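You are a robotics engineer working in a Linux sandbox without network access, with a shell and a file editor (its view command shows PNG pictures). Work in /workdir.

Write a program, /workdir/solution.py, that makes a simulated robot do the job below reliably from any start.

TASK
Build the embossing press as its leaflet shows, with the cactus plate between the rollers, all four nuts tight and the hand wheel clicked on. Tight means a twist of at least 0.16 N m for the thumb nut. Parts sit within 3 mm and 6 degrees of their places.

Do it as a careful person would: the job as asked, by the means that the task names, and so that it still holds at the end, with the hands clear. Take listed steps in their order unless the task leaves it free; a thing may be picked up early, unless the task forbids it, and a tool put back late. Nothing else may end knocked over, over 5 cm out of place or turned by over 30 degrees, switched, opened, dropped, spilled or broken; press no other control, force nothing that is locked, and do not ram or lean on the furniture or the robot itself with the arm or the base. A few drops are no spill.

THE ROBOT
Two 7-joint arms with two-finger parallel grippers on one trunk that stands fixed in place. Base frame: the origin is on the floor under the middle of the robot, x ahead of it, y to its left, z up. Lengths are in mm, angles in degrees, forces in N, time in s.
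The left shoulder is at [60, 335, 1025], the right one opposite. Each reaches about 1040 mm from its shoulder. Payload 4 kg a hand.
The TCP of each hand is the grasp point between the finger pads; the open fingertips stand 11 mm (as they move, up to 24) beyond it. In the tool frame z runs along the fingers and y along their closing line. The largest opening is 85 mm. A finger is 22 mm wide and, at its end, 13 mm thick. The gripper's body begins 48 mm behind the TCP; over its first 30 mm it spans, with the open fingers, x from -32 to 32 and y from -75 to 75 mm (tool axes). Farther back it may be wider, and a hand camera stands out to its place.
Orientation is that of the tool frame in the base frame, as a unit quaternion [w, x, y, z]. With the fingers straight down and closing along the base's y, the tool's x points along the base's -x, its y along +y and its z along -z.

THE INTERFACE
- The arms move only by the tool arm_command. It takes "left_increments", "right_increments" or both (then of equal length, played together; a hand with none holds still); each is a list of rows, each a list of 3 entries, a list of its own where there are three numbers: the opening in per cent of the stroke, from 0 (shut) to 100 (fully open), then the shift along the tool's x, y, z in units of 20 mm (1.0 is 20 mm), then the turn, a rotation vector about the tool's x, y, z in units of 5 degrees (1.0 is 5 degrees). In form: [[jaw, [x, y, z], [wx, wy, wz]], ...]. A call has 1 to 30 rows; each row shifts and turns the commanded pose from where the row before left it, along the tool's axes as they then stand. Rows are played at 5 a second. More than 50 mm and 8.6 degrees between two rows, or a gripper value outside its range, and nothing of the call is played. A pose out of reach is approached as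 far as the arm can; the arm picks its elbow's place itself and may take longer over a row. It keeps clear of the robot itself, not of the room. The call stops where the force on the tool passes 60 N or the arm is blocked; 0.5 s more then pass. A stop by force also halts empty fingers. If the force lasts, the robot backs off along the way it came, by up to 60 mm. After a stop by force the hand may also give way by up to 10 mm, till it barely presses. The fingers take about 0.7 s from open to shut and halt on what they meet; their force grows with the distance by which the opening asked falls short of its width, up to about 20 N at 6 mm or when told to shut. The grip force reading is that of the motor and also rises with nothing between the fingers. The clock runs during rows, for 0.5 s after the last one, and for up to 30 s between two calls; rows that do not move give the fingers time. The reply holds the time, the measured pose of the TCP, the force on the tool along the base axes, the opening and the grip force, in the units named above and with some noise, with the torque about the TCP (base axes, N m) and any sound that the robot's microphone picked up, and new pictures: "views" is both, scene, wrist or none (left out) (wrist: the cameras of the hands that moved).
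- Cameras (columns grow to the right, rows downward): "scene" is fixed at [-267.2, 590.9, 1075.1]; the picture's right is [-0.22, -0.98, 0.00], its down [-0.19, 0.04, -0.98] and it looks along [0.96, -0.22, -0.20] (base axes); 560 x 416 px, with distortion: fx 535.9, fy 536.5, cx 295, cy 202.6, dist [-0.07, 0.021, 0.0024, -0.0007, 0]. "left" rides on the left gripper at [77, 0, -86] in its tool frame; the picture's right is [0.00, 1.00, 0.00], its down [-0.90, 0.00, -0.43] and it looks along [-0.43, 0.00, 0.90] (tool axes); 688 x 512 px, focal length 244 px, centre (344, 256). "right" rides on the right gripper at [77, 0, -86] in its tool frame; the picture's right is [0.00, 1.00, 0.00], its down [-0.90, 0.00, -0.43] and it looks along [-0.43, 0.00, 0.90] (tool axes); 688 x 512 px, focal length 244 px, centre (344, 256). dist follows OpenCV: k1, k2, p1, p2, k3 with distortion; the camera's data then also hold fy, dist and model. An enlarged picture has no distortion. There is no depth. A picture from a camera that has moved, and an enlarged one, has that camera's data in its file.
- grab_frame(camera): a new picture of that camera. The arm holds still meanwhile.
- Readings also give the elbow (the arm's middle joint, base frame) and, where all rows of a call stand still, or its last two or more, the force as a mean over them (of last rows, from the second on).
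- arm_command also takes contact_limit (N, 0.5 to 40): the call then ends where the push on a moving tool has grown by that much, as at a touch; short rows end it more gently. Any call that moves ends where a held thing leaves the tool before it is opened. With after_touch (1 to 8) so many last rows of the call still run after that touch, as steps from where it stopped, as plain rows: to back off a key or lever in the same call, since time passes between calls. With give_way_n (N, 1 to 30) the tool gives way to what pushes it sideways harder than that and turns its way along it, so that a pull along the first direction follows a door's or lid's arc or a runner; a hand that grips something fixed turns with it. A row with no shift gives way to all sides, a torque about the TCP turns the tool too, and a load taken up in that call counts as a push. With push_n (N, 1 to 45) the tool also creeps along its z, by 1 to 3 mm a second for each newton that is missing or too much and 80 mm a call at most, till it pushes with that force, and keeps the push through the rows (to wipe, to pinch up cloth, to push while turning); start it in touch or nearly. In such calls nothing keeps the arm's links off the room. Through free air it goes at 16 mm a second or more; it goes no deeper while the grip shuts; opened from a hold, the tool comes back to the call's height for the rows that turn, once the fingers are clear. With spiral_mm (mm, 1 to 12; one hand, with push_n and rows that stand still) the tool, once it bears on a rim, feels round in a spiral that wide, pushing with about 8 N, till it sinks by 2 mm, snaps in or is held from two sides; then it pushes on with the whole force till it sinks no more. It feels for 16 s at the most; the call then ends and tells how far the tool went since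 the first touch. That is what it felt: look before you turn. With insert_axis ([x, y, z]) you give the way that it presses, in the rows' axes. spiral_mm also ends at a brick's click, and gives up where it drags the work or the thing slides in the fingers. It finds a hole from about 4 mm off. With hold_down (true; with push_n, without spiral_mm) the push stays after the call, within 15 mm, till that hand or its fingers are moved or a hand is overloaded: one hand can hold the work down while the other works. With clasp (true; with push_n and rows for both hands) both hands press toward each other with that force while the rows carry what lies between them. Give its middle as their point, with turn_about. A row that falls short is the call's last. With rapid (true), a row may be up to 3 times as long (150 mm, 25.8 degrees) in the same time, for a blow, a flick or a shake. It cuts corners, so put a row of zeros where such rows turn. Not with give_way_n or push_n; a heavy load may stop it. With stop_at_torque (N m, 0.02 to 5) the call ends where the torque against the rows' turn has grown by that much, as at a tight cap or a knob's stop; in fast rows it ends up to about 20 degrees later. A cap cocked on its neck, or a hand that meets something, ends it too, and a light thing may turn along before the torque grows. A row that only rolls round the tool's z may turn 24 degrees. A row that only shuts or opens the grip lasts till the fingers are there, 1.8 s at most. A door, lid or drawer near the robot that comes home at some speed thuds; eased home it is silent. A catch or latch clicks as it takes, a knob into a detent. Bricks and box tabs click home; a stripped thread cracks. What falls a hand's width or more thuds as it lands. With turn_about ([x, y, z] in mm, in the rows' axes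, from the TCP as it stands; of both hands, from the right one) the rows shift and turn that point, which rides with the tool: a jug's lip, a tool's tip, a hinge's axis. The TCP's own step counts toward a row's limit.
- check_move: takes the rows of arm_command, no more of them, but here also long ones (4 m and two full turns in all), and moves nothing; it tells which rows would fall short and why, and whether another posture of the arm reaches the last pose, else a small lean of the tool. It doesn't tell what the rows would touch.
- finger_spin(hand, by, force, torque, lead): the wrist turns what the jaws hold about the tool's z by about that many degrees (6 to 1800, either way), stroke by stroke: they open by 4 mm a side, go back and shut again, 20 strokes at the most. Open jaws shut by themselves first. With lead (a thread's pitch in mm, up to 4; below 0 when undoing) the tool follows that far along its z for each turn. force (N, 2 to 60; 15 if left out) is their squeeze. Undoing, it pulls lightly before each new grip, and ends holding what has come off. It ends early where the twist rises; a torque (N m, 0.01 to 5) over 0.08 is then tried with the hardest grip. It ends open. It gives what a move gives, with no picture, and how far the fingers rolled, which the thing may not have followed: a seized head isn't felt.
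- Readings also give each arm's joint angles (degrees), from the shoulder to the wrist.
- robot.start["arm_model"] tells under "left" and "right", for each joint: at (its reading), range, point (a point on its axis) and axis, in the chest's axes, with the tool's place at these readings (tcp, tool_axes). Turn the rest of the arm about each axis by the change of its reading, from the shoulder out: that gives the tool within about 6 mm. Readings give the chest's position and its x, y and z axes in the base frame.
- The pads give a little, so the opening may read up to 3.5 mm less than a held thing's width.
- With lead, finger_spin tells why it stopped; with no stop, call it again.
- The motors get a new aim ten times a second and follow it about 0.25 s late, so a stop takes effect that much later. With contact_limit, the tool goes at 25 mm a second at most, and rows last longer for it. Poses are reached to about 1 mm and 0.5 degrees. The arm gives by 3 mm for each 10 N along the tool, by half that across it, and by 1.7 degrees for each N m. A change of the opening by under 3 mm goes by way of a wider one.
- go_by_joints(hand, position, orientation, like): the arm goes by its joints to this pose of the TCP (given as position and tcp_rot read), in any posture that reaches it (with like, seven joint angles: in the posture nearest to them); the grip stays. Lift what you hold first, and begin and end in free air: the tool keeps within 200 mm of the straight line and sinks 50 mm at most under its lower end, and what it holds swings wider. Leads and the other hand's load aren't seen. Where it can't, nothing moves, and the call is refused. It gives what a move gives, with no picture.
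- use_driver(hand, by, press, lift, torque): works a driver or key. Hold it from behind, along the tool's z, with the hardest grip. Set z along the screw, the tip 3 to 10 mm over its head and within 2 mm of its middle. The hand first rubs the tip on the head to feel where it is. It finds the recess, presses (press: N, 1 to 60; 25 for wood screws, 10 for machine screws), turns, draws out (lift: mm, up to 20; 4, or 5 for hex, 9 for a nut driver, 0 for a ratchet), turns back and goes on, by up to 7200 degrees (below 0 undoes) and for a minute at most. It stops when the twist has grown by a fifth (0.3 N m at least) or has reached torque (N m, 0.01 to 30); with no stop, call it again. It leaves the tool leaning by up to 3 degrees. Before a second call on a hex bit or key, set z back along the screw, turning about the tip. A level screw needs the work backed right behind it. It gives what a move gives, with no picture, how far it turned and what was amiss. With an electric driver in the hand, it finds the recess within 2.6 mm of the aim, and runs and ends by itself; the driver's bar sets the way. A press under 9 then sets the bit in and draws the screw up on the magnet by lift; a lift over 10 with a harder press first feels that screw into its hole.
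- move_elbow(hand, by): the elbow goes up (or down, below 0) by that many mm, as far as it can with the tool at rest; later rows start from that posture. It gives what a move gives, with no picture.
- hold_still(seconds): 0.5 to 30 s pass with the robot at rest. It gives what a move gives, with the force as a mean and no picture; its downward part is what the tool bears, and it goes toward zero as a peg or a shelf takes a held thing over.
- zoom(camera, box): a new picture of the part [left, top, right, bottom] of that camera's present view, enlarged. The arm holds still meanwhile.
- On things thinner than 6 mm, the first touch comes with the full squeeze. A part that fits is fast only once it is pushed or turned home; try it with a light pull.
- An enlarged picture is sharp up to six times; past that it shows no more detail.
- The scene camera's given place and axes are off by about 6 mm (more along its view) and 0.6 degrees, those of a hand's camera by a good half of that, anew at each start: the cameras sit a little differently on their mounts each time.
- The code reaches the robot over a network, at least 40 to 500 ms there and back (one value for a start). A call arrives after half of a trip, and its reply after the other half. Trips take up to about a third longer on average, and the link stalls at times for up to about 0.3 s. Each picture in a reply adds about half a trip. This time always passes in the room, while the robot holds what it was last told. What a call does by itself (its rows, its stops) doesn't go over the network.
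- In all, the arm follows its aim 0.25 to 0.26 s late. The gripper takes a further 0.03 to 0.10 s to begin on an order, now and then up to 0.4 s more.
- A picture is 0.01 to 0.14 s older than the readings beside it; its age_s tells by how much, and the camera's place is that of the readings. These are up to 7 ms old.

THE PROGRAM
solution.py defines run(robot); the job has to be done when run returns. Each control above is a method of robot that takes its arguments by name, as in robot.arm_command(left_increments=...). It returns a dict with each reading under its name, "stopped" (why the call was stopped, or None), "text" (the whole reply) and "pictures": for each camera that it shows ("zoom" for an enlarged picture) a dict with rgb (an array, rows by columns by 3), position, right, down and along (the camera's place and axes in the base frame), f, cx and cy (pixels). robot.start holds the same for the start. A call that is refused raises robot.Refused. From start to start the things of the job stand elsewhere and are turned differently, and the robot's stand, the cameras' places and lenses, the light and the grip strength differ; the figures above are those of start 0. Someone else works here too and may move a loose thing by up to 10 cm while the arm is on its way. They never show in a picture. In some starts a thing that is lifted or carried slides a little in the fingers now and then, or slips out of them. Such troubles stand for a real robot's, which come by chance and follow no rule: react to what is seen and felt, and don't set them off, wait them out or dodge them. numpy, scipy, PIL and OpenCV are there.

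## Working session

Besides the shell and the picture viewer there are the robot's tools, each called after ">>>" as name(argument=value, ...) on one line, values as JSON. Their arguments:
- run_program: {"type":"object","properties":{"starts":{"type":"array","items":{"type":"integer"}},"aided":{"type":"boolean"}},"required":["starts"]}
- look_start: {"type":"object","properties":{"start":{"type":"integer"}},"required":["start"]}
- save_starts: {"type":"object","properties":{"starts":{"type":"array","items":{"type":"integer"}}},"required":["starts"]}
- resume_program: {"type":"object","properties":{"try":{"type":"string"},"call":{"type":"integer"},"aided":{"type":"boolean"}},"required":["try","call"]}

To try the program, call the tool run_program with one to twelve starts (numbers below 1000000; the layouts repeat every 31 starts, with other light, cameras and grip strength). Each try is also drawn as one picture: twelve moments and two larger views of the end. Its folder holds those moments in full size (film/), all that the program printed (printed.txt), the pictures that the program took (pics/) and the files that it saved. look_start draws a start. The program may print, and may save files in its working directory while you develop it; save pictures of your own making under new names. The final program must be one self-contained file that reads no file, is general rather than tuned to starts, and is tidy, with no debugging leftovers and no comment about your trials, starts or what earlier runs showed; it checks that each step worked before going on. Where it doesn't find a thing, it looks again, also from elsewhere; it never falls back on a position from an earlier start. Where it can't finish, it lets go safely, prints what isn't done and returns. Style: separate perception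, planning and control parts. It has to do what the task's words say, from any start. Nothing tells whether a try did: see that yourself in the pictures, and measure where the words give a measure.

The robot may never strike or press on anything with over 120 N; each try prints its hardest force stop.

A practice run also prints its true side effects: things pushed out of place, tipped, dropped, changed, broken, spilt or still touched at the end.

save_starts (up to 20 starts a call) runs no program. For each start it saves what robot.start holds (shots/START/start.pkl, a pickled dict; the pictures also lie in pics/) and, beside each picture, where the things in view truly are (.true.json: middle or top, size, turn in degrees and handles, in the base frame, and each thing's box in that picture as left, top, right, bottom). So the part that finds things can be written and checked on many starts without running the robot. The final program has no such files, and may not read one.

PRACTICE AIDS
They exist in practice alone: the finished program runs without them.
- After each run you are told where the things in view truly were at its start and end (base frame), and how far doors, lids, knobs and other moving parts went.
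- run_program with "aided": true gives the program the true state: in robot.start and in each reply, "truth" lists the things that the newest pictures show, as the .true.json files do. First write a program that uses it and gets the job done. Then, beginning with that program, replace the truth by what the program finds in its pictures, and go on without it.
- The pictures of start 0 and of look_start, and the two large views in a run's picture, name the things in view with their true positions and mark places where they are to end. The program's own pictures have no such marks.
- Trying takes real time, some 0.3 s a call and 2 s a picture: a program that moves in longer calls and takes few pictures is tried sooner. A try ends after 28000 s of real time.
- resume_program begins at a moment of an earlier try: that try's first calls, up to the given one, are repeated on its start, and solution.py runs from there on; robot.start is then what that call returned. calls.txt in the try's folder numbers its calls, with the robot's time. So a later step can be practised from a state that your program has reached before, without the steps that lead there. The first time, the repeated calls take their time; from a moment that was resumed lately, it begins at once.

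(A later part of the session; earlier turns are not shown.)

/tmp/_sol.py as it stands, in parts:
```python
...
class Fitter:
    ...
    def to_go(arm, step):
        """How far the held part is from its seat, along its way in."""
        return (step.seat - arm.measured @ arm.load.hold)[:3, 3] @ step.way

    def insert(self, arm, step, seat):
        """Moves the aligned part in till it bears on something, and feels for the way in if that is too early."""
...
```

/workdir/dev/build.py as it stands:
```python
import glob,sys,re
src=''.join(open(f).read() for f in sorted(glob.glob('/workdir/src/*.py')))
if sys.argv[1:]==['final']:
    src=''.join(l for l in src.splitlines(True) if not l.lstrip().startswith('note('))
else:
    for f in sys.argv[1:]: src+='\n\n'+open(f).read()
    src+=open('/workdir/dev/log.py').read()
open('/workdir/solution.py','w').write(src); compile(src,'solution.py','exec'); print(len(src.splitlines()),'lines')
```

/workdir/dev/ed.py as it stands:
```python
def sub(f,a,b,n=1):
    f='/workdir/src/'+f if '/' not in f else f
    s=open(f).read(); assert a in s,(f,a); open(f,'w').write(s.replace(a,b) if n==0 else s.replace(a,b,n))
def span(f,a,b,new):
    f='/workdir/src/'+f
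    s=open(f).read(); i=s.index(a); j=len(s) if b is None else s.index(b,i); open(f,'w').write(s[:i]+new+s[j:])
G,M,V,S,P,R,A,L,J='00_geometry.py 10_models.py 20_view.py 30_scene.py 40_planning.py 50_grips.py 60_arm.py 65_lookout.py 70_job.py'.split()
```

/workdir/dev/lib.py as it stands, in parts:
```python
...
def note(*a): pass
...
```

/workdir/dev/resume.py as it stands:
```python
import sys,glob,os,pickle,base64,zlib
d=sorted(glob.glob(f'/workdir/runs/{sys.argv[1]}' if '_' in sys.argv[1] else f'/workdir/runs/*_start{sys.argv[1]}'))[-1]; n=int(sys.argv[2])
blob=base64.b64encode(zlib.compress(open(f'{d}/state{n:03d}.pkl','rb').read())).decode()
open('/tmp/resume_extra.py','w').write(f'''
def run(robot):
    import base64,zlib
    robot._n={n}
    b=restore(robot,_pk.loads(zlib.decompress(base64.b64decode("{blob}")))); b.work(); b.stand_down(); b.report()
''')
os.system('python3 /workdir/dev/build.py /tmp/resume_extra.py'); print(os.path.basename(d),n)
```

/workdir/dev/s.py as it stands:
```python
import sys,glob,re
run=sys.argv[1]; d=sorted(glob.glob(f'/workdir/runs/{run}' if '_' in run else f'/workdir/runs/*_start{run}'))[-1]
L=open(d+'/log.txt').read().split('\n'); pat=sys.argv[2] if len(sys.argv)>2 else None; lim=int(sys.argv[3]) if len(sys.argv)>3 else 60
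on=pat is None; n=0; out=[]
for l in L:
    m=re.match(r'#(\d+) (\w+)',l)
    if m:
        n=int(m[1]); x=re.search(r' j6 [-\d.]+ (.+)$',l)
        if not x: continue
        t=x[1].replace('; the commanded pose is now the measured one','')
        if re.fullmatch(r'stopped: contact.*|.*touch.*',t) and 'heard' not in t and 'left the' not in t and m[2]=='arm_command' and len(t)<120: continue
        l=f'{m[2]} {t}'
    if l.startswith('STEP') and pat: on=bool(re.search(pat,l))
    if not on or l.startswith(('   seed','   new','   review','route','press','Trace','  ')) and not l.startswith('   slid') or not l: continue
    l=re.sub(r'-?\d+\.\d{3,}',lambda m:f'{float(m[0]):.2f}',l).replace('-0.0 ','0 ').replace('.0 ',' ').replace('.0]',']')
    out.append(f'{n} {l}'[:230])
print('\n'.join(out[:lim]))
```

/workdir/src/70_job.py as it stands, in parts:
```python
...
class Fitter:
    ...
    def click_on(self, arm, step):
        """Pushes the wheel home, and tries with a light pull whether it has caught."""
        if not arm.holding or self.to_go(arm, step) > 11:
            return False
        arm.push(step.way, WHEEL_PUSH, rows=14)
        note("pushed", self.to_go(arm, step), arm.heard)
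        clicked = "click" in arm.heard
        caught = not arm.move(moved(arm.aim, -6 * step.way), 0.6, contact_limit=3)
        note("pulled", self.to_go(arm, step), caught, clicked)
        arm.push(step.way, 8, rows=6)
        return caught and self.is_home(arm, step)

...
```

```bash
cd /workdir; grep -n "STEP" runs/018_start18/log.txt; sed -n '325,335p;392,396p' runs/018_start18/calls.txt; grep -n "^#329\|^#330\|^#394\|^#395" runs/018_start18/log.txt | cut -c1-200; cat src/10_models.py
```

```text
1:STEP back cap bar
40:STEP front cap bar
79:STEP thumb nut 1
124:STEP thumb nut 2
197:STEP thumb nut 3
242:STEP thumb nut 4
325 826.0 s finger_spin
326 827.4 s arm_command
327 829.4 s arm_command
328 831.0 s arm_command
329 831.3 s zoom
330 835.0 s go_by_joints
331 835.3 s zoom
332 838.2 s go_by_joints
333 838.5 s zoom
334 849.8 s go_by_joints
335 856.1 s go_by_joints
392 1218.8 s arm_command
393 1220.4 s arm_command
394 1220.6 s zoom
395 1231.0 s go_by_joints
396 1233.0 s go_by_joints
121:#329 zoom {} t=None r0.9 c15  
127:#330 go_by_joints {'hand': 'left'} t=835.0 r2.7 c15 [463.9, 771.6, 827.7] F[-0.4, -0.3, 0.7] T[0.03, 0.0, -0.01] gap 85.1 j7 143.4 j6 56.4 
239:#394 zoom {} t=None r1.2 c34  
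245:#395 go_by_joints {'hand': 'left'} t=1231.0 r5.5 c37 [542.5, 765.3, 946.2] F[0.2, 0.4, 0.5] T[0.0, 0.0, -0.02] gap 85.2 j7 43.0 j6 76.7 


# ======================================================================================
# Models of the things
# ======================================================================================

# The frame is bolted to the bench, so the bench's edges are given in the press's axes. Walls stand
# at its right end and behind it.
BENCH_HEIGHT = 740.0
BENCH_FRONT, BENCH_BACK, BENCH_RIGHT = -135.0, 360.0, 396.0
PRESS_FLOORS = (10, 30, 48, 66, 84)
STUDS = [(x, y) for y in (40, -40) for x in (-29, 29)]


def frame_shape():
    shape = Shape(6.0).box((-100, 100), (-50.3, 50.3), (0, 10), "teal")
    for s in SIGNS:
        shape.box((100 * s, 120 * s), (-12, 12), (0, 4.5), "teal", edges=False)
        shape.box((36 * s, 80 * s), (-14, 14), (10, 43), "teal")
        for x in (44, 72):
            shape.cylinder((x * s, 0, 0), Z, 2.5, (43, 48.6), "steel", (False, False))
        for t in SIGNS:
            shape.box((10.4 * s, 42 * s), (34 * t, 46 * t), (10, 75), "teal")
            shape.cylinder((29 * s, 40 * t, 0), Z, 3, (75, 96), "steel", (False, False))
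    return shape


def block_shape():
    shape = Shape(2.5).box((-10, 10), (-6.4, 6.4), (-16, 5.5), "gold", edges=False)
    for s in SIGNS:
        shape.box((-14, 14), (6.4 * s, 9.5 * s), (-15, 5.5), "gold", edges=False)
        cheek = [(5.3, 5.5), (5.3, 13), (7.2, 16)]
        shape.piece([(x * s, y, z) for x, z in cheek + [(10, 16), (10, 5.5)] for y in (-9.5, 9.5)], "gold")
        for x, half, z in ((7.2, 9.5, 16), (5.3, 9.5, 13), (10, 6.4, 16), (10, 6.4, -14.7)):
            shape.line((x * s, -half, z), (x * s, half, z))
        shape.line((-5.3, 9.5 * s, 5.5), (5.3, 9.5 * s, 5.5))
        for t in SIGNS:
            shape.box((10 * s, 14 * s), (6.4 * t, 9.5 * t), (5.5, 16), "gold", edges=False)
            shape.line(*[(x * s, 9.5 * t, z) for x, z in cheek + [(14, 16), (14, -13)]])
            shape.line((14 * s, 9.5 * t, 16), (14 * s, 6.4 * t, 16), (14 * s, 6.4 * t, -13))
            shape.line((14 * s, 6.4 * t, 16), (10 * s, 6.4 * t, 16))
            shape.line((14 * s, 7.2 * t, -14.5), (14 * s, 8.7 * t, -14.5))
    return shape


def roller_shape(colour, front_end):
    shape = Shape().cylinder((0, 0, 0), Y, 13, (-28.5, 28.5), colour, (False, False))
    shape.ring(-30 * Y, Y, 11.5).ring(30 * Y, Y, 11.5)
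    shape.cylinder((0, 0, 0), Y, 5, (30, 53), "steel", (False, True))
    shape.cylinder((0, 0, 0), Y, 5, (max(front_end, -56), -30), "steel", (True, False))
    if front_end < -56:
        shape.cylinder((0, 0, 0), Y, 4, (front_end + 1.5, -56), "steel", (False, False))
        shape.ring(front_end * Y, Y, 2.6)
    return shape


def slab_shape(size, colour, holes=(), radius=0.0):
    shape = Shape().box(*[(-s / 2, s / 2) for s in size], colour)
    for x, s in itertools.product(holes, SIGNS):
        shape.ring(np.array([x, 0, s * size[2] / 2]), Z, radius)
    return shape


def nut_shape():
    shape = Shape(2.0).cylinder((0, 0, 0), Z, 12.2, (-2.2, 6.2), "black")
    shape.cylinder((0, 0, 0), Z, 11.2, (6.2, 7), "black", (False, True))
    shape.cylinder((0, 0, 0), Z, 8.1, (-7, -2.2), "black", (True, False))
    return shape.ring(7 * Z, Z, 3.4).ring(-7 * Z, Z, 3.4)


def wheel_shape():
    shape = Shape().cylinder((0, 0, 0), Y, 27.5, (-5.3, 5.3), "red", (False, False))
    shape.cylinder((0, 0, 0), Y, 25.8, (-7.1, 7.1), "red").barrels.pop()
    shape.cylinder((0, 0, 0), Y, 10, (7.1, 14.75), "red", (False, True))
    return shape.ring(14.75 * Y, Y, 4.5)


def board_shape():
    """The neighbouring kit's board, with room for the cacti and blossoms that stand on it."""
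    shape = Shape(8.0).box((-60, 60), (-85, 85), (-10, 10), "wood")
    shape.box((-56, 56), (-76, -9), (10, 29), None, edges=False)
    return shape.box((-48, 48), (9, 92), (10, 117), None, edges=False)


def leaflet_shape():
    shape = Shape(10.0).line((-210, 46, 80), (-210, 0, 0), (210, 0, 0), (210, 46, 80))
    return shape.piece([(x, y, z) for x in (-210, 210) for y, z in ((0, 0), (153, 265), (200, 0))], "white")


@dataclass(frozen=True)
class Pinch:
    """A pair of faces that the pads can bear on: their normal, the width between them and their extent.

    The grip may be moved along the faces to each of the offsets. The bite is how far the fingertips
    reach past the point that they aim at.
    """
    axis: int
    width: float
    spans: tuple
    offsets: tuple = ((0, 0, 0),)
    least_bite: float = -8.0


@dataclass(eq=False)
class Kind:
    """A kind of thing, modelled as it sits in the press.

    girth: the least width of a patch of its colour that is worth a closer look.
    rests: the ways it can lie, the usual one first, as its upward axis and its middle's height.
    flips: the axes about which a half turn leaves it the same; round_axis: any turn does.
    near_flip: an axis about which a half turn leaves it only nearly the same.
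    """
    name: str
    shape: Shape
    colour: str
    girth: float
    rests: list
    count: int = 1
    pinches: tuple = ()
    flips: tuple = ()
    round_axis: np.ndarray = None
    near_flip: np.ndarray = None
    headings: tuple = (-180, 180)

    def radius(self):
        shown = [corners for corners, colour in zip(self.shape.pieces, self.shape.colours) if colour]
        return float(np.linalg.norm(np.vstack(shown), axis=1).max())

    def symmetries(self):
        flips = [np.eye(4)] + [turn(axis, 180) for axis in self.flips]
        if self.round_axis is None:
            return np.array(flips)
        return np.array([flip @ turn(self.round_axis, a) for flip in flips for a in range(0, 360, 15)])

    def lowest(self, place):
        """How far the thing's lowest point is above the bench."""
        return float(apply(place, self.shape.corners)[:, 2].min())

    def nearest(self, place, other):
        """The pose that puts the thing at the same place and is turned least from another pose."""
        same = min(place @ self.symmetries, key=lambda turned: difference(turned, other)[1])
        if self.round_axis is None:
            return same
        tilt = swing(other[:3, :3] @ self.round_axis, same[:3, :3] @ self.round_axis)
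        return pose(same[:3, 3], rotation(tilt) @ other[:3, :3])

    def squared(self, place):
        """The same place, with a round thing's x axis turned level."""
        if self.round_axis is None or abs(place[2, :3] @ self.round_axis) > 0.999:
            return place
        level_x = unit(np.cross(place[:3, :3] @ self.round_axis, Z)) @ place[:3, :3]
        return place @ turn(self.round_axis, arctan(level_x @ np.cross(self.round_axis, X), level_x @ X))


FRAME = frame_shape()
UNKNOWN_LEFT = Shape(15.0).box((-600, -340), (-100, 110), (0, 135), None, edges=False)
UNKNOWN_BACK_LEFT = Shape(15.0).box((-900, -400), (130, BENCH_BACK), (0, 265), None, edges=False)
UNKNOWN_BACK = Shape(15.0).box((-400, BENCH_RIGHT), (130, BENCH_BACK), (0, 265), None, edges=False)


def spread(axis, *distances):
    return tuple(tuple(d * axis) for d in sorted({sign * d for d in distances for sign in SIGNS}))


ROLLER_PINCH = Pinch(0, 26, ((0, 0), (-28, 28), (-4, 4)), spread(Y, 0, 8, 16), 4)
BLOCK = Kind("bearing block", block_shape(), "gold", 10, [(Z, 16), (Y, 9.5), (X, 14), (-Z, 16)], 4,
             (Pinch(1, 19, ((-14, 14), (0, 0), (-15, 16))), Pinch(0, 28, ((0, 0), (-9.5, 9.5), (-15, 16)))), (Z,))
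STEEL_ROLLER = Kind("steel roller", roller_shape("steel", -72), "steel", 15, [(Z, 21), (Z, 13)], 1,
                    (ROLLER_PINCH,), round_axis=Y, near_flip=Z)
BLACK_ROLLER = Kind("black roller", roller_shape("black", -53), "black", 17, [(Z, 21), (Z, 13)], 1,
                    (ROLLER_PINCH,), (Z,), Y)
FEED_TABLE = Kind("feed table", slab_shape((80, 54, 6), "slate", (-14, 14), 3.5), "slate", 17, [(Z, 3)], 2,
                  (Pinch(1, 54, ((-40, 40), (0, 0), (-3, 3)), spread(X, 0, 7, 14, 24)),
                   Pinch(0, 80, ((0, 0), (-27, 27), (-3, 3)), spread(Y, 0, 8, 16))), (X, Y, Z))
PLATE = Kind("cactus plate", slab_shape((170, 52, 6), "cream"), "cream", 24, [(Z, 19), (Z, 3)], 1,
             (Pinch(1, 52, ((-85, 85), (0, 0), (-3, 3)), spread(X, 0, 20, 40, 58, 66)),))
CAP_BAR = Kind("cap bar", slab_shape((84, 16, 10), "gold", (-29, 29), 3.6), "gold", 7, [(Z, 5), (Y, 8)], 2,
               (Pinch(1, 16, ((-42, 42), (0, 0), (-5, 5)), spread(X, 0, 10, 20, 28)),
                Pinch(2, 10, ((-42, 42), (-8, 8), (0, 0)), spread(X, 0, 20))), (X, Y, Z))
NUT = Kind("thumb nut", nut_shape(), "black", 9, [(Z, 7), (X, 12.2), (-Z, 7)], 4,
           (Pinch(0, 24, ((0, 0), (-4, 4), (-2, 6)), spread(Y, 0, 4, 8)),), round_axis=Z, near_flip=X)
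WHEEL = Kind("hand wheel", wheel_shape(), "red", 9, [(Z, 31), (Z, 27.5), (Y, 7.1), (-Y, 14.75)], 1,
             (Pinch(0, 55, ((0, 0), (-6, 6), (-7, 7)), least_bite=4),), round_axis=Y, near_flip=Z)
PARTS = [PLATE, WHEEL, BLACK_ROLLER, FEED_TABLE, CAP_BAR, BLOCK, NUT, STEEL_ROLLER]
LEAFLET = Kind("leaflet", leaflet_shape(), "white", 0, [(Z, 0)], 2)
BOARD = Kind("garden board", board_shape(), "wood", 45, [(Z, 10)], headings=(-9, 10))


@dataclass(eq=False)
class Step:
    """A step of the leaflet. The part comes in straight, first meets the press at the entry and is last
    looked at from the standoff; both are distances from its seat."""
    name: str
    kind: Kind
    seat: np.ndarray
    entry: float
    standoff: float
    way_in: tuple = (0, 0, -1)

    @property
    def way(self):
        return np.array(self.way_in, float)


SIDES = (("back", 40), ("front", -40))
STEPS = [*[Step(f"lower {side} block", BLOCK, shift(0, y, 26), 65, 74) for side, y in SIDES],
         Step("steel roller", STEEL_ROLLER, shift(0, 0, 36.5), 10.5, 52),
         *[Step(f"upper {side} block", BLOCK, shift(0, y, 58), 33, 42) for side, y in SIDES],
         *[Step(f"{side} feed table", FEED_TABLE, shift(x, 0, 46), 5.6, 15) for side, x in (("right", 58), ("left", -58))],
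         Step("cactus plate", PLATE, shift(0, 0, 52.5), 2, 32),
         Step("black roller", BLACK_ROLLER, shift(0, 0, 68.5), 10.5, 20),
         *[Step(f"{side} cap bar", CAP_BAR, shift(0, y, 80), 21, 28) for side, y in SIDES],
         *[Step(f"thumb nut {k + 1}", NUT, shift(x, y, 92), 11, 19) for k, (x, y) in enumerate(STUDS)],
         Step("hand wheel", WHEEL, shift(0, -70.75, 36.5), 16, 24, (0, 1, 0))]


# The hand, in the tool's axes.

CAMERA = pose((77, 0, -86), np.array([[0, 1, 0], [-0.9022, 0, -0.4313], [-0.4313, 0, 0.9022]]).T)
FULL_GAP = 85.4


def fingertip(gap):
    """How far beyond the grasp point the fingertips stand at this opening."""
    return np.sqrt(57.15 ** 2 - (gap / 2 - 4.9) ** 2) - 32.0


@functools.cache
def hand_boxes(gap):
    """The fingers, the gripper and the arm's last links as boxes: pairs of a pose and half sizes."""
    def box(xs, ys, zs):
        spans = np.array([xs, ys, zs], float)
        return pose(spans.mean(1)), abs(spans[:, 1] - spans[:, 0]) / 2

    def link(start, end, half_x, half_thickness):
        start, end = np.array([0, *start], float), np.array([0, *end], float)
        along = unit(end - start)
        return (pose((start + end) / 2, np.array([X, np.cross(along, X), along]).T),
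                np.array([half_x, half_thickness, length(end - start) / 2]))

    tip, half = fingertip(gap), gap / 2
    boxes = []
    for s in SIGNS:
        boxes += [box((-11, 11), (half * s, (half + 8) * s), (tip - 38, tip)),
                  box((-11, 11), ((half + 6) * s, (half + 13.5) * s), (tip - 45, tip - 4)),
                  box((-14, 14), ((half + 4) * s, (half + 32) * s), (tip - 60, tip - 40)),
                  link(((half + 8) * s, tip - 43), (12.7 * s, -83), 19.5, 6),
                  box((-14, 14), (min(half + 20, 58) * s, 76 * s), (-97, -34))]
    return boxes + [box((-32, 32), (-40, 40), (-90, -47)),
                    box((-56, 45), (-46, 46), (-150, -76)),
                    box((45, 98), (-30, 30), (-150, -78)),
                    box((-48, 92), (-48, 48), (-250, -150))]


@functools.cache
def hand_shape(gap):
    """What the hand's own camera sees of the gripper."""
    shape = Shape().box((-21, 21), (-30, 30), (-88, -45), "hand", edges=False)
    for place, half in hand_boxes(gap)[:10]:
        shape.piece(apply(place, list(itertools.product(*zip(-half, half)))), "hand")
    return shape
```

```bash
cd /workdir; python3 dev/resume.py 018_start18 394
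```

```text
2484 lines
018_start18 394
```

>>> resume_program(try="018_start18", call=394)

```text
start 18: the program ran to its end; ended at 1591 s after 79 calls; force stops 0; side effects: none; picture: runs/020_start18/film.png
truly, at the start (base frame, mm): brass bearing block middle [741.0, 130.0, 756.0], turned -102.0 degrees; brass bearing block middle [597.0, 251.0, 756.0], turned 29.0 degrees; brass bearing block middle [555.0, 294.0, 756.0], turned -80.0 degrees; brass bearing block middle [698.0, 243.0, 756.0], turned 33.0 degrees; steel roller middle [457.0, 514.0, 761.0], turned -39.0 degrees; black roller middle [412.0, 563.0, 761.0], turned -39.0 degrees; cactus embossing plate middle [672.0, 459.0, 759.0], turned -45.0 degrees; feed table middle [478.0, 371.0, 749.0], turned -76.0 degrees; yellow cap bar middle [726.0, 190.0, 745.0], turned -142.0 degrees; feed table middle [781.0, 350.0, 759.0], turned -45.0 degrees; yellow cap bar middle [351.0, 589.0, 745.0], turned 45.0 degrees; thumb nut middle [495.0, 612.0, 747.0], turned 54.0 degrees; thumb nut middle [451.0, 692.0, 747.0], turned 119.0 degrees; thumb nut middle [612.0, 770.0, 747.0], turned -124.0 degrees; thumb nut middle [525.0, 722.0, 747.0], turned -63.0 degrees; red hand wheel middle [855.0, 203.0, 771.0], turned -80.0 degrees
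truly, at the end (base frame, mm): brass bearing block middle [562.0, 350.0, 799.0], turned -45.0 degrees; brass bearing block middle [562.0, 350.0, 766.0], turned -45.0 degrees; brass bearing block middle [619.0, 407.0, 766.0], turned -45.0 degrees; brass bearing block middle [619.0, 406.0, 799.0], turned -45.0 degrees; steel roller middle [585.0, 372.0, 777.0], turned -45.0 degrees; black roller middle [591.0, 379.0, 809.0], turned -45.0 degrees; cactus embossing plate middle [592.0, 379.0, 793.0], turned -45.0 degrees; feed table middle [631.0, 338.0, 787.0], turned 134.0 degrees; yellow cap bar middle [562.0, 350.0, 820.0], turned 135.0 degrees; feed table middle [550.0, 419.0, 787.0], turned -45.0 degrees; yellow cap bar middle [618.0, 406.0, 820.0], turned -45.0 degrees; thumb nut middle [598.0, 427.0, 832.0], turned 19.0 degrees; thumb nut middle [639.0, 386.0, 833.0], turned 111.0 degrees; thumb nut middle [583.0, 329.0, 832.0], turned 26.0 degrees; thumb nut middle [542.0, 370.0, 833.0], turned -132.0 degrees; red hand wheel middle [544.0, 331.0, 777.0], turned -45.0 degrees
The press is built.
```

```bash
cd /workdir; python3 dev/s.py 020_start18 . 120; grep -n "finger_spin" runs/020_start18/log.txt | cut -c1-420
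```

```text
0 STEP thumb nut 4 394
400 inspected [-262 291.8 6.9 -178.8 -0.1 0.2] 0.85
400 STAGING thumb nut left [0 5.6 21 90 15 180] [-265.9 287.8 27.9 -133.8 14.9 -179.9] [165.9 -81.2 28 30 15 180] 40 18.74
402 hover [-262.7 291.3 6.7 -178.8 -0.2 0.3] 0.87 118 (0.92, 0.26)
407 in hand [-0.3 -0.1 0.2 0 0 0.2] 0.93 77
410 in hand [0 0.1 0 0 0 0] 0.92 77
411 arm_command stopped in row 11 (left hand): the force on the tool changed by as much as was asked; the commanded pose now lies on the row's line, as far along as the tool got
414 STEP thumb nut 4 414
418 inspected [163.4 -83.8 6.9 -58.2 -0.1 -0.1] 0.87
418 TRANSFER left [0 0 22.7 90 0 180] [163.4 -83.8 29.6 31.8 0.1 179.9] [29 -40 114.7 45 0 180] [ 0.  0. 30.] 40 40 0.36
420 hover [162 -84.3 6.7 -58.2 -0.2 -0.2] 0.91 113 (1.44, 0.05)
425 in hand [-0.3 -1 0.1 0 -0.1 -0] 0.93 69
428 in hand [-0.1 0.1 0.2 0 0 -0.1] 0.89 67
430 arm_command stopped in row 8 (left hand): the force on the tool changed by as much as was asked; the commanded pose now lies on the row's line, as far along as the tool got
430 inserted 5.88 [-0.8 -0.8 -5.9 0.2 0.1 0.1] [-0.85  0.71  0.1 ]
431 in hand [-0.1 0 0.2 0 0 -0.1] 0.87 64
431 to go 0.56
432 finger_spin fingers rolled: 920 | strokes: 6
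432 spun 920 4.30
433 finger_spin fingers rolled: 900 | strokes: 6
433 spun 1820 2.69
434 finger_spin fingers rolled: 372 | strokes: 5 | stopped: the twist at the wrist rose to the torque asked for
434 spun 2192 2.35
435 finger_spin fingers rolled: 1 | strokes: 2 | stopped: the twist at the wrist rose to the torque asked for
435 spun 2193 2.35
439 SEAT thumb nut 4 [0.1 0.1 1.1 0 -0.3 -0.1] 0.81 113
439 STEP hand wheel 439
443 inspected [308.3 59.9 31.1 -35.4 0 -0.2] 0.82
443 TRANSFER left [0 -4.3 -15.9 90 15 0] [302.5 58.8 46.5 58.6 -14.3 164.5] [4.1 -75 51.9 86 -14.5 -164.5] [ 0.  0. 30.] 71 71 27.62
445 hover [307.1 60.3 31.1 -35.2 0 -0.4] 0.88 104 (1.29, 0.26)
450 in hand [0.5 0 -0.3 0.2 0 0.1] 0.84 89
455 in hand [0 -0.1 0.1 -0.1 0 -0.1] 0.85 88
457 arm_command stopped in row 8 (left hand): the force on the tool changed by as much as was asked; the commanded pose now lies on the row's line, as far along as the tool got
457 inserted 14.17 [-13.3 -0.1 -5.4 0.7 0.3 -0.2] [ 0.08 -1.05  2.01]
458 arm_command the left tool went since the first touch: [10.9, 10.9, 2.5] | heard: snap | stopped in row 3 (left hand): it sank and bears again, or is held from two sides
458 spiralled -1.34 [2.6 -0.6 -3.6 0.3 -0.9 0.3] [-0.07 -1.77 -0.49]
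459 pushed -1.73 
460 arm_command stopped in row 2 (left hand): the force on the tool changed by as much as was asked; the commanded pose now lies on the row's line, as far along as the tool got
460 pulled -1.60 True False
462    slid [0.1 -2 2.9 -0.2 0 -0.8] 0.87 25 firm 0.77 22
462 in hand [0 -0.7 0.2 -0.2 0 -0.3] 0.77 22
462 to go -0.97
466 SEAT hand wheel [0.8 0.3 0.9 0.3 0 -0.5] 0.84 65
472 SEAT lower back block [0 0 0 0 0 0] 0 0
472 SEAT lower back block [0.6 0.1 0.1 1.1 -0.6 -0.9] 0.88 26
472 SEAT lower back block [0 0 0 0 0 0] 0 0
472 SEAT lower front block [0 0 0 0 0 0] 0 0
472 SEAT lower front block [0 0 0 0 0 0] 0 0
472 SEAT lower front block [1.2 -0.1 0.1 -0.2 -0.2 0.9] 0.86 24
472 SEAT steel roller [0 0 0 0 0 0] 0 0
472 SEAT steel roller [0.4 1 0.1 -0.2 0 0.1] 0.81 14
472 SEAT steel roller [0.6 0 0 0.8 0 -0.1] 0.48 3
472 SEAT upper back block [-0.4 1.5 0.1 0.1 -0.1 -0.4] 0.25 1
472 SEAT upper back block [0.9 0.2 0.3 0.5 0.3 0.1] 0.90 29
472 SEAT upper back block [-0.3 -0.2 0.5 -0.5 1.5 1.2] 0.62 13
472 SEAT upper front block [0.3 0.1 0.1 -0.4 0 0.3] 0.66 8
472 SEAT upper front block [0.3 0 0.1 0.7 0.5 0.1] 0.77 13
472 SEAT upper front block [1.4 0.4 0.3 -0.9 0.4 -0.5] 0.88 25
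472 SEAT right feed table [-1.3 1 1.6 -1 -3.6 -0.4] 0.86 46
472 SEAT right feed table [0 0.2 0 0.7 0.2 2] 0.56 10
472 SEAT right feed table [0 0.9 0.1 0 0 -0.1] 0.60 7
472 SEAT left feed table [1.8 1.7 2.4 0.3 5 -0.7] 0.83 47
472 SEAT left feed table [0 0 0.3 0.3 0.7 -0] 0.88 26
472 SEAT left feed table [0 0.6 0.2 0.3 0.1 0.6] 0.83 21
472 SEAT cactus plate [1.1 1.7 0.6 -0.4 0 -0.2] 0.96 126
472 SEAT cactus plate [0.9 1.5 0.5 -0.1 0 1] 0.93 104
472 SEAT cactus plate [0.9 -0.1 1.1 -0.1 0 4.1] 0.95 80
472 SEAT black roller [0.5 0.9 1.5 -0.3 0 -0.3] 0.84 71
472 SEAT black roller [0.3 0.8 0.9 -0.2 0 -0.6] 0.85 55
472 SEAT black roller [1.3 0.4 -0.8 -1.6 0 -3.6] 0.77 49
472 SEAT back cap bar [0.1 -0.3 -0.3 -0.4 -0.4 -0.3] 0.89 51
472 SEAT back cap bar [0.2 -1.1 -0.6 0.4 -0.4 0.9] 0.82 44
472 SEAT back cap bar [0.3 0.7 -0.1 -0.5 -0.6 0] 0.87 63
472 SEAT front cap bar [-0.4 0.3 -0.4 -0.4 0.2 0.7] 0.91 50
472 SEAT front cap bar [0.3 -0.4 0.2 -0.6 0.8 0.5] 0.87 60
472 SEAT front cap bar [0.5 0.7 0.3 -0.4 -0.7 0.1] 0.86 60
472 SEAT thumb nut 1 [0.2 0.4 0.4 0 0.4 -1.2] 0.76 113
472 SEAT thumb nut 1 [0.6 -0.6 -0.6 0 0.1 -0.2] 0.89 114
472 SEAT thumb nut 1 [0.2 0.7 0.7 0 -0.2 -0.8] 0.87 122
472 SEAT thumb nut 2 [0.9 0.6 0.4 0 -1.3 -1.1] 0.75 113
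472 SEAT thumb nut 2 [1.5 -0.6 0.1 0 1 0.4] 0.82 114
472 SEAT thumb nut 2 [1 1.3 1.2 0 0.1 -0.9] 0.80 105
472 SEAT thumb nut 3 [-0.4 -0.6 -1.2 0 0.2 0.1] 0.89 104
472 SEAT thumb nut 3 [0.5 -1.3 1 0 -0.1 0.4] 0.92 121
472 SEAT thumb nut 3 [1.1 0.4 1 0 -0.4 -0.7] 0.83 113
472 SEAT thumb nut 4 [0.6 -0.3 -0.3 0 0.3 -0] 0.76 104
472 SEAT thumb nut 4 [0.4 -0.1 0.9 0 0.5 0.8] 0.84 123
472 SEAT thumb nut 4 [1.3 0.2 0.6 0 1.4 -1.3] 0.81 116
472 SEAT hand wheel [0.6 0.1 -0.1 0 0 0.2] 0.88 65
472 SEAT hand wheel [0.2 -0.7 0.2 -0.4 0 0.2] 0.56 8
472 SEAT hand wheel [1.2 0.1 1.7 0.7 0 0.3] 0.85 89
473 PRINT The press is built.
473 real 421.10 cpu 22.52
64:#432 finger_spin {'hand': 'left', 'by': 1800, 'force': 15, 'torque': 0.3, 'lead': 1.0} t=1382.2 r64.1 c14 [580.6, 329.6, 858.1] F[0.6, 0.7, 0.0] T[0.0, -0.03, 0.01] gap 35.3 j7 170.1 j6 62.9 fingers rolled: 920.0 | strokes: 6
66:#433 finger_spin {'hand': 'left', 'by': 1800, 'force': 15, 'torque': 0.3, 'lead': 1.0} t=1452.2 r84.7 c14 [582.8, 328.8, 856.5] F[0.2, 0.5, 0.7] T[0.0, -0.01, -0.01] gap 34.2 j7 170.8 j6 63.7 fingers rolled: 900.0 | strokes: 6
68:#434 finger_spin {'hand': 'left', 'by': 1800, 'force': 15, 'torque': 0.3, 'lead': 1.0} t=1499.0 r54.2 c14 [582.3, 328.9, 856.2] F[-0.8, 0.7, 0.3] T[0.0, 0.01, 0.0] gap 34.2 j7 33.1 j6 52.5 fingers rolled: 372.0 | strokes: 5 | stopped: the twist at the wrist rose to the torque asked for
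70:#435 finger_spin {'hand': 'left', 'by': 1800, 'force': 15, 'torque': 0.3, 'lead': 1.0} t=1510.2 r11.7 c14 [582.2, 329.0, 856.2] F[0.7, 0.4, -0.1] T[-0.02, 0.01, -0.01] gap 34.2 j7 36.6 j6 52.7 fingers rolled: 1.0 | strokes: 2 | stopped: the twist at the wrist rose to the torque asked for
```

View /workdir/runs/020_start18/film.png

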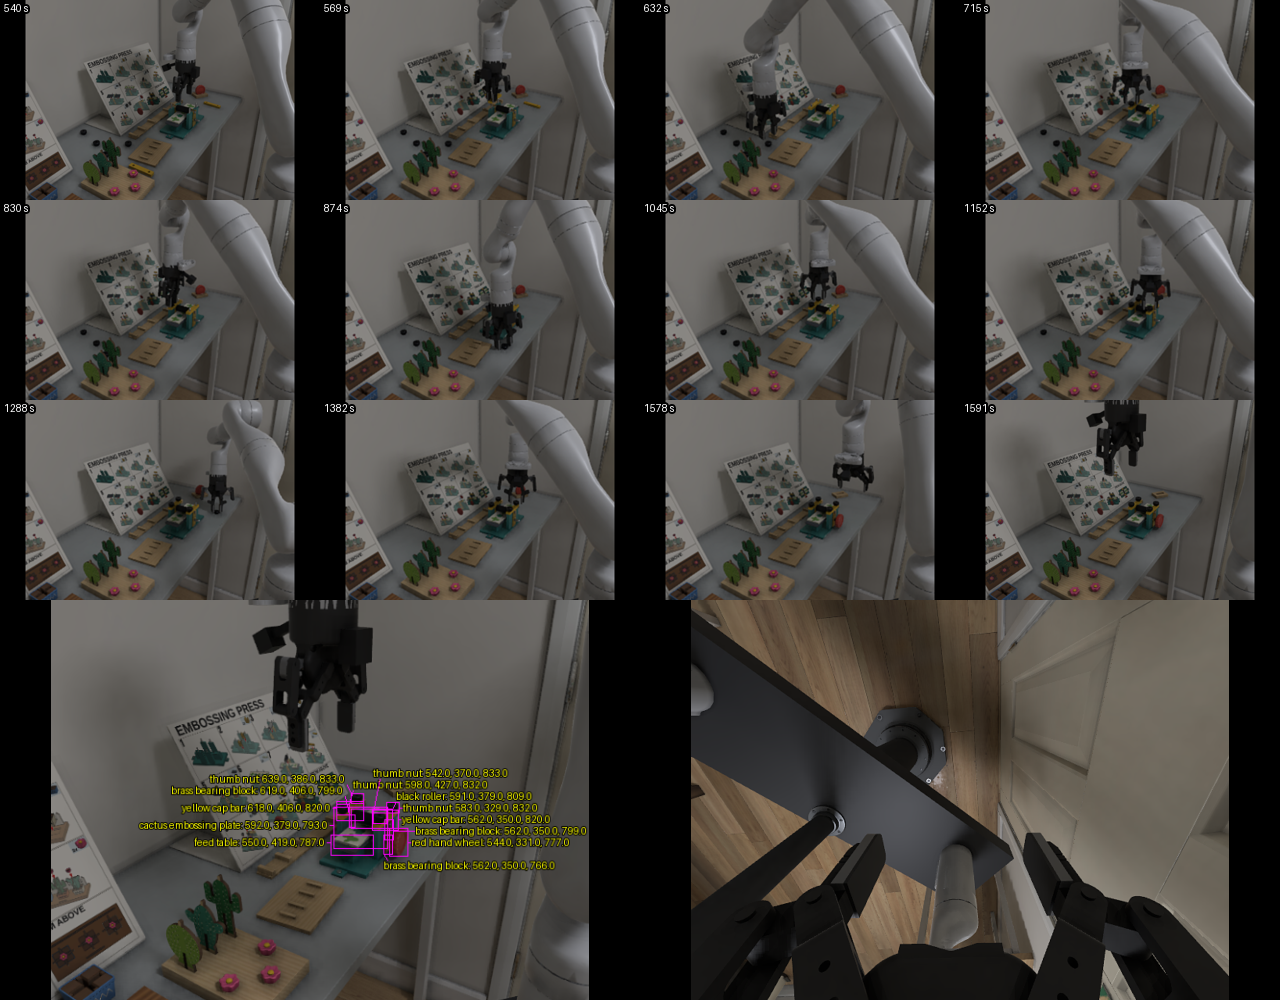

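```bash
cd /workdir; python3 - <<'E'
import sys; sys.path.insert(0,'dev')
from ed import *
sub(J,'''        clicked = "click" in arm.heard
''','')
sub(J,'note("pulled", self.to_go(arm, step), caught, clicked)','note("pulled", self.to_go(arm, step), caught)')
E
python3 dev/build.py; df -h /workdir | tail -1; du -sh runs
```

```text
2476 lines
/dev/vda        252G  2.6G   79G   4% /
1000M	runs
```

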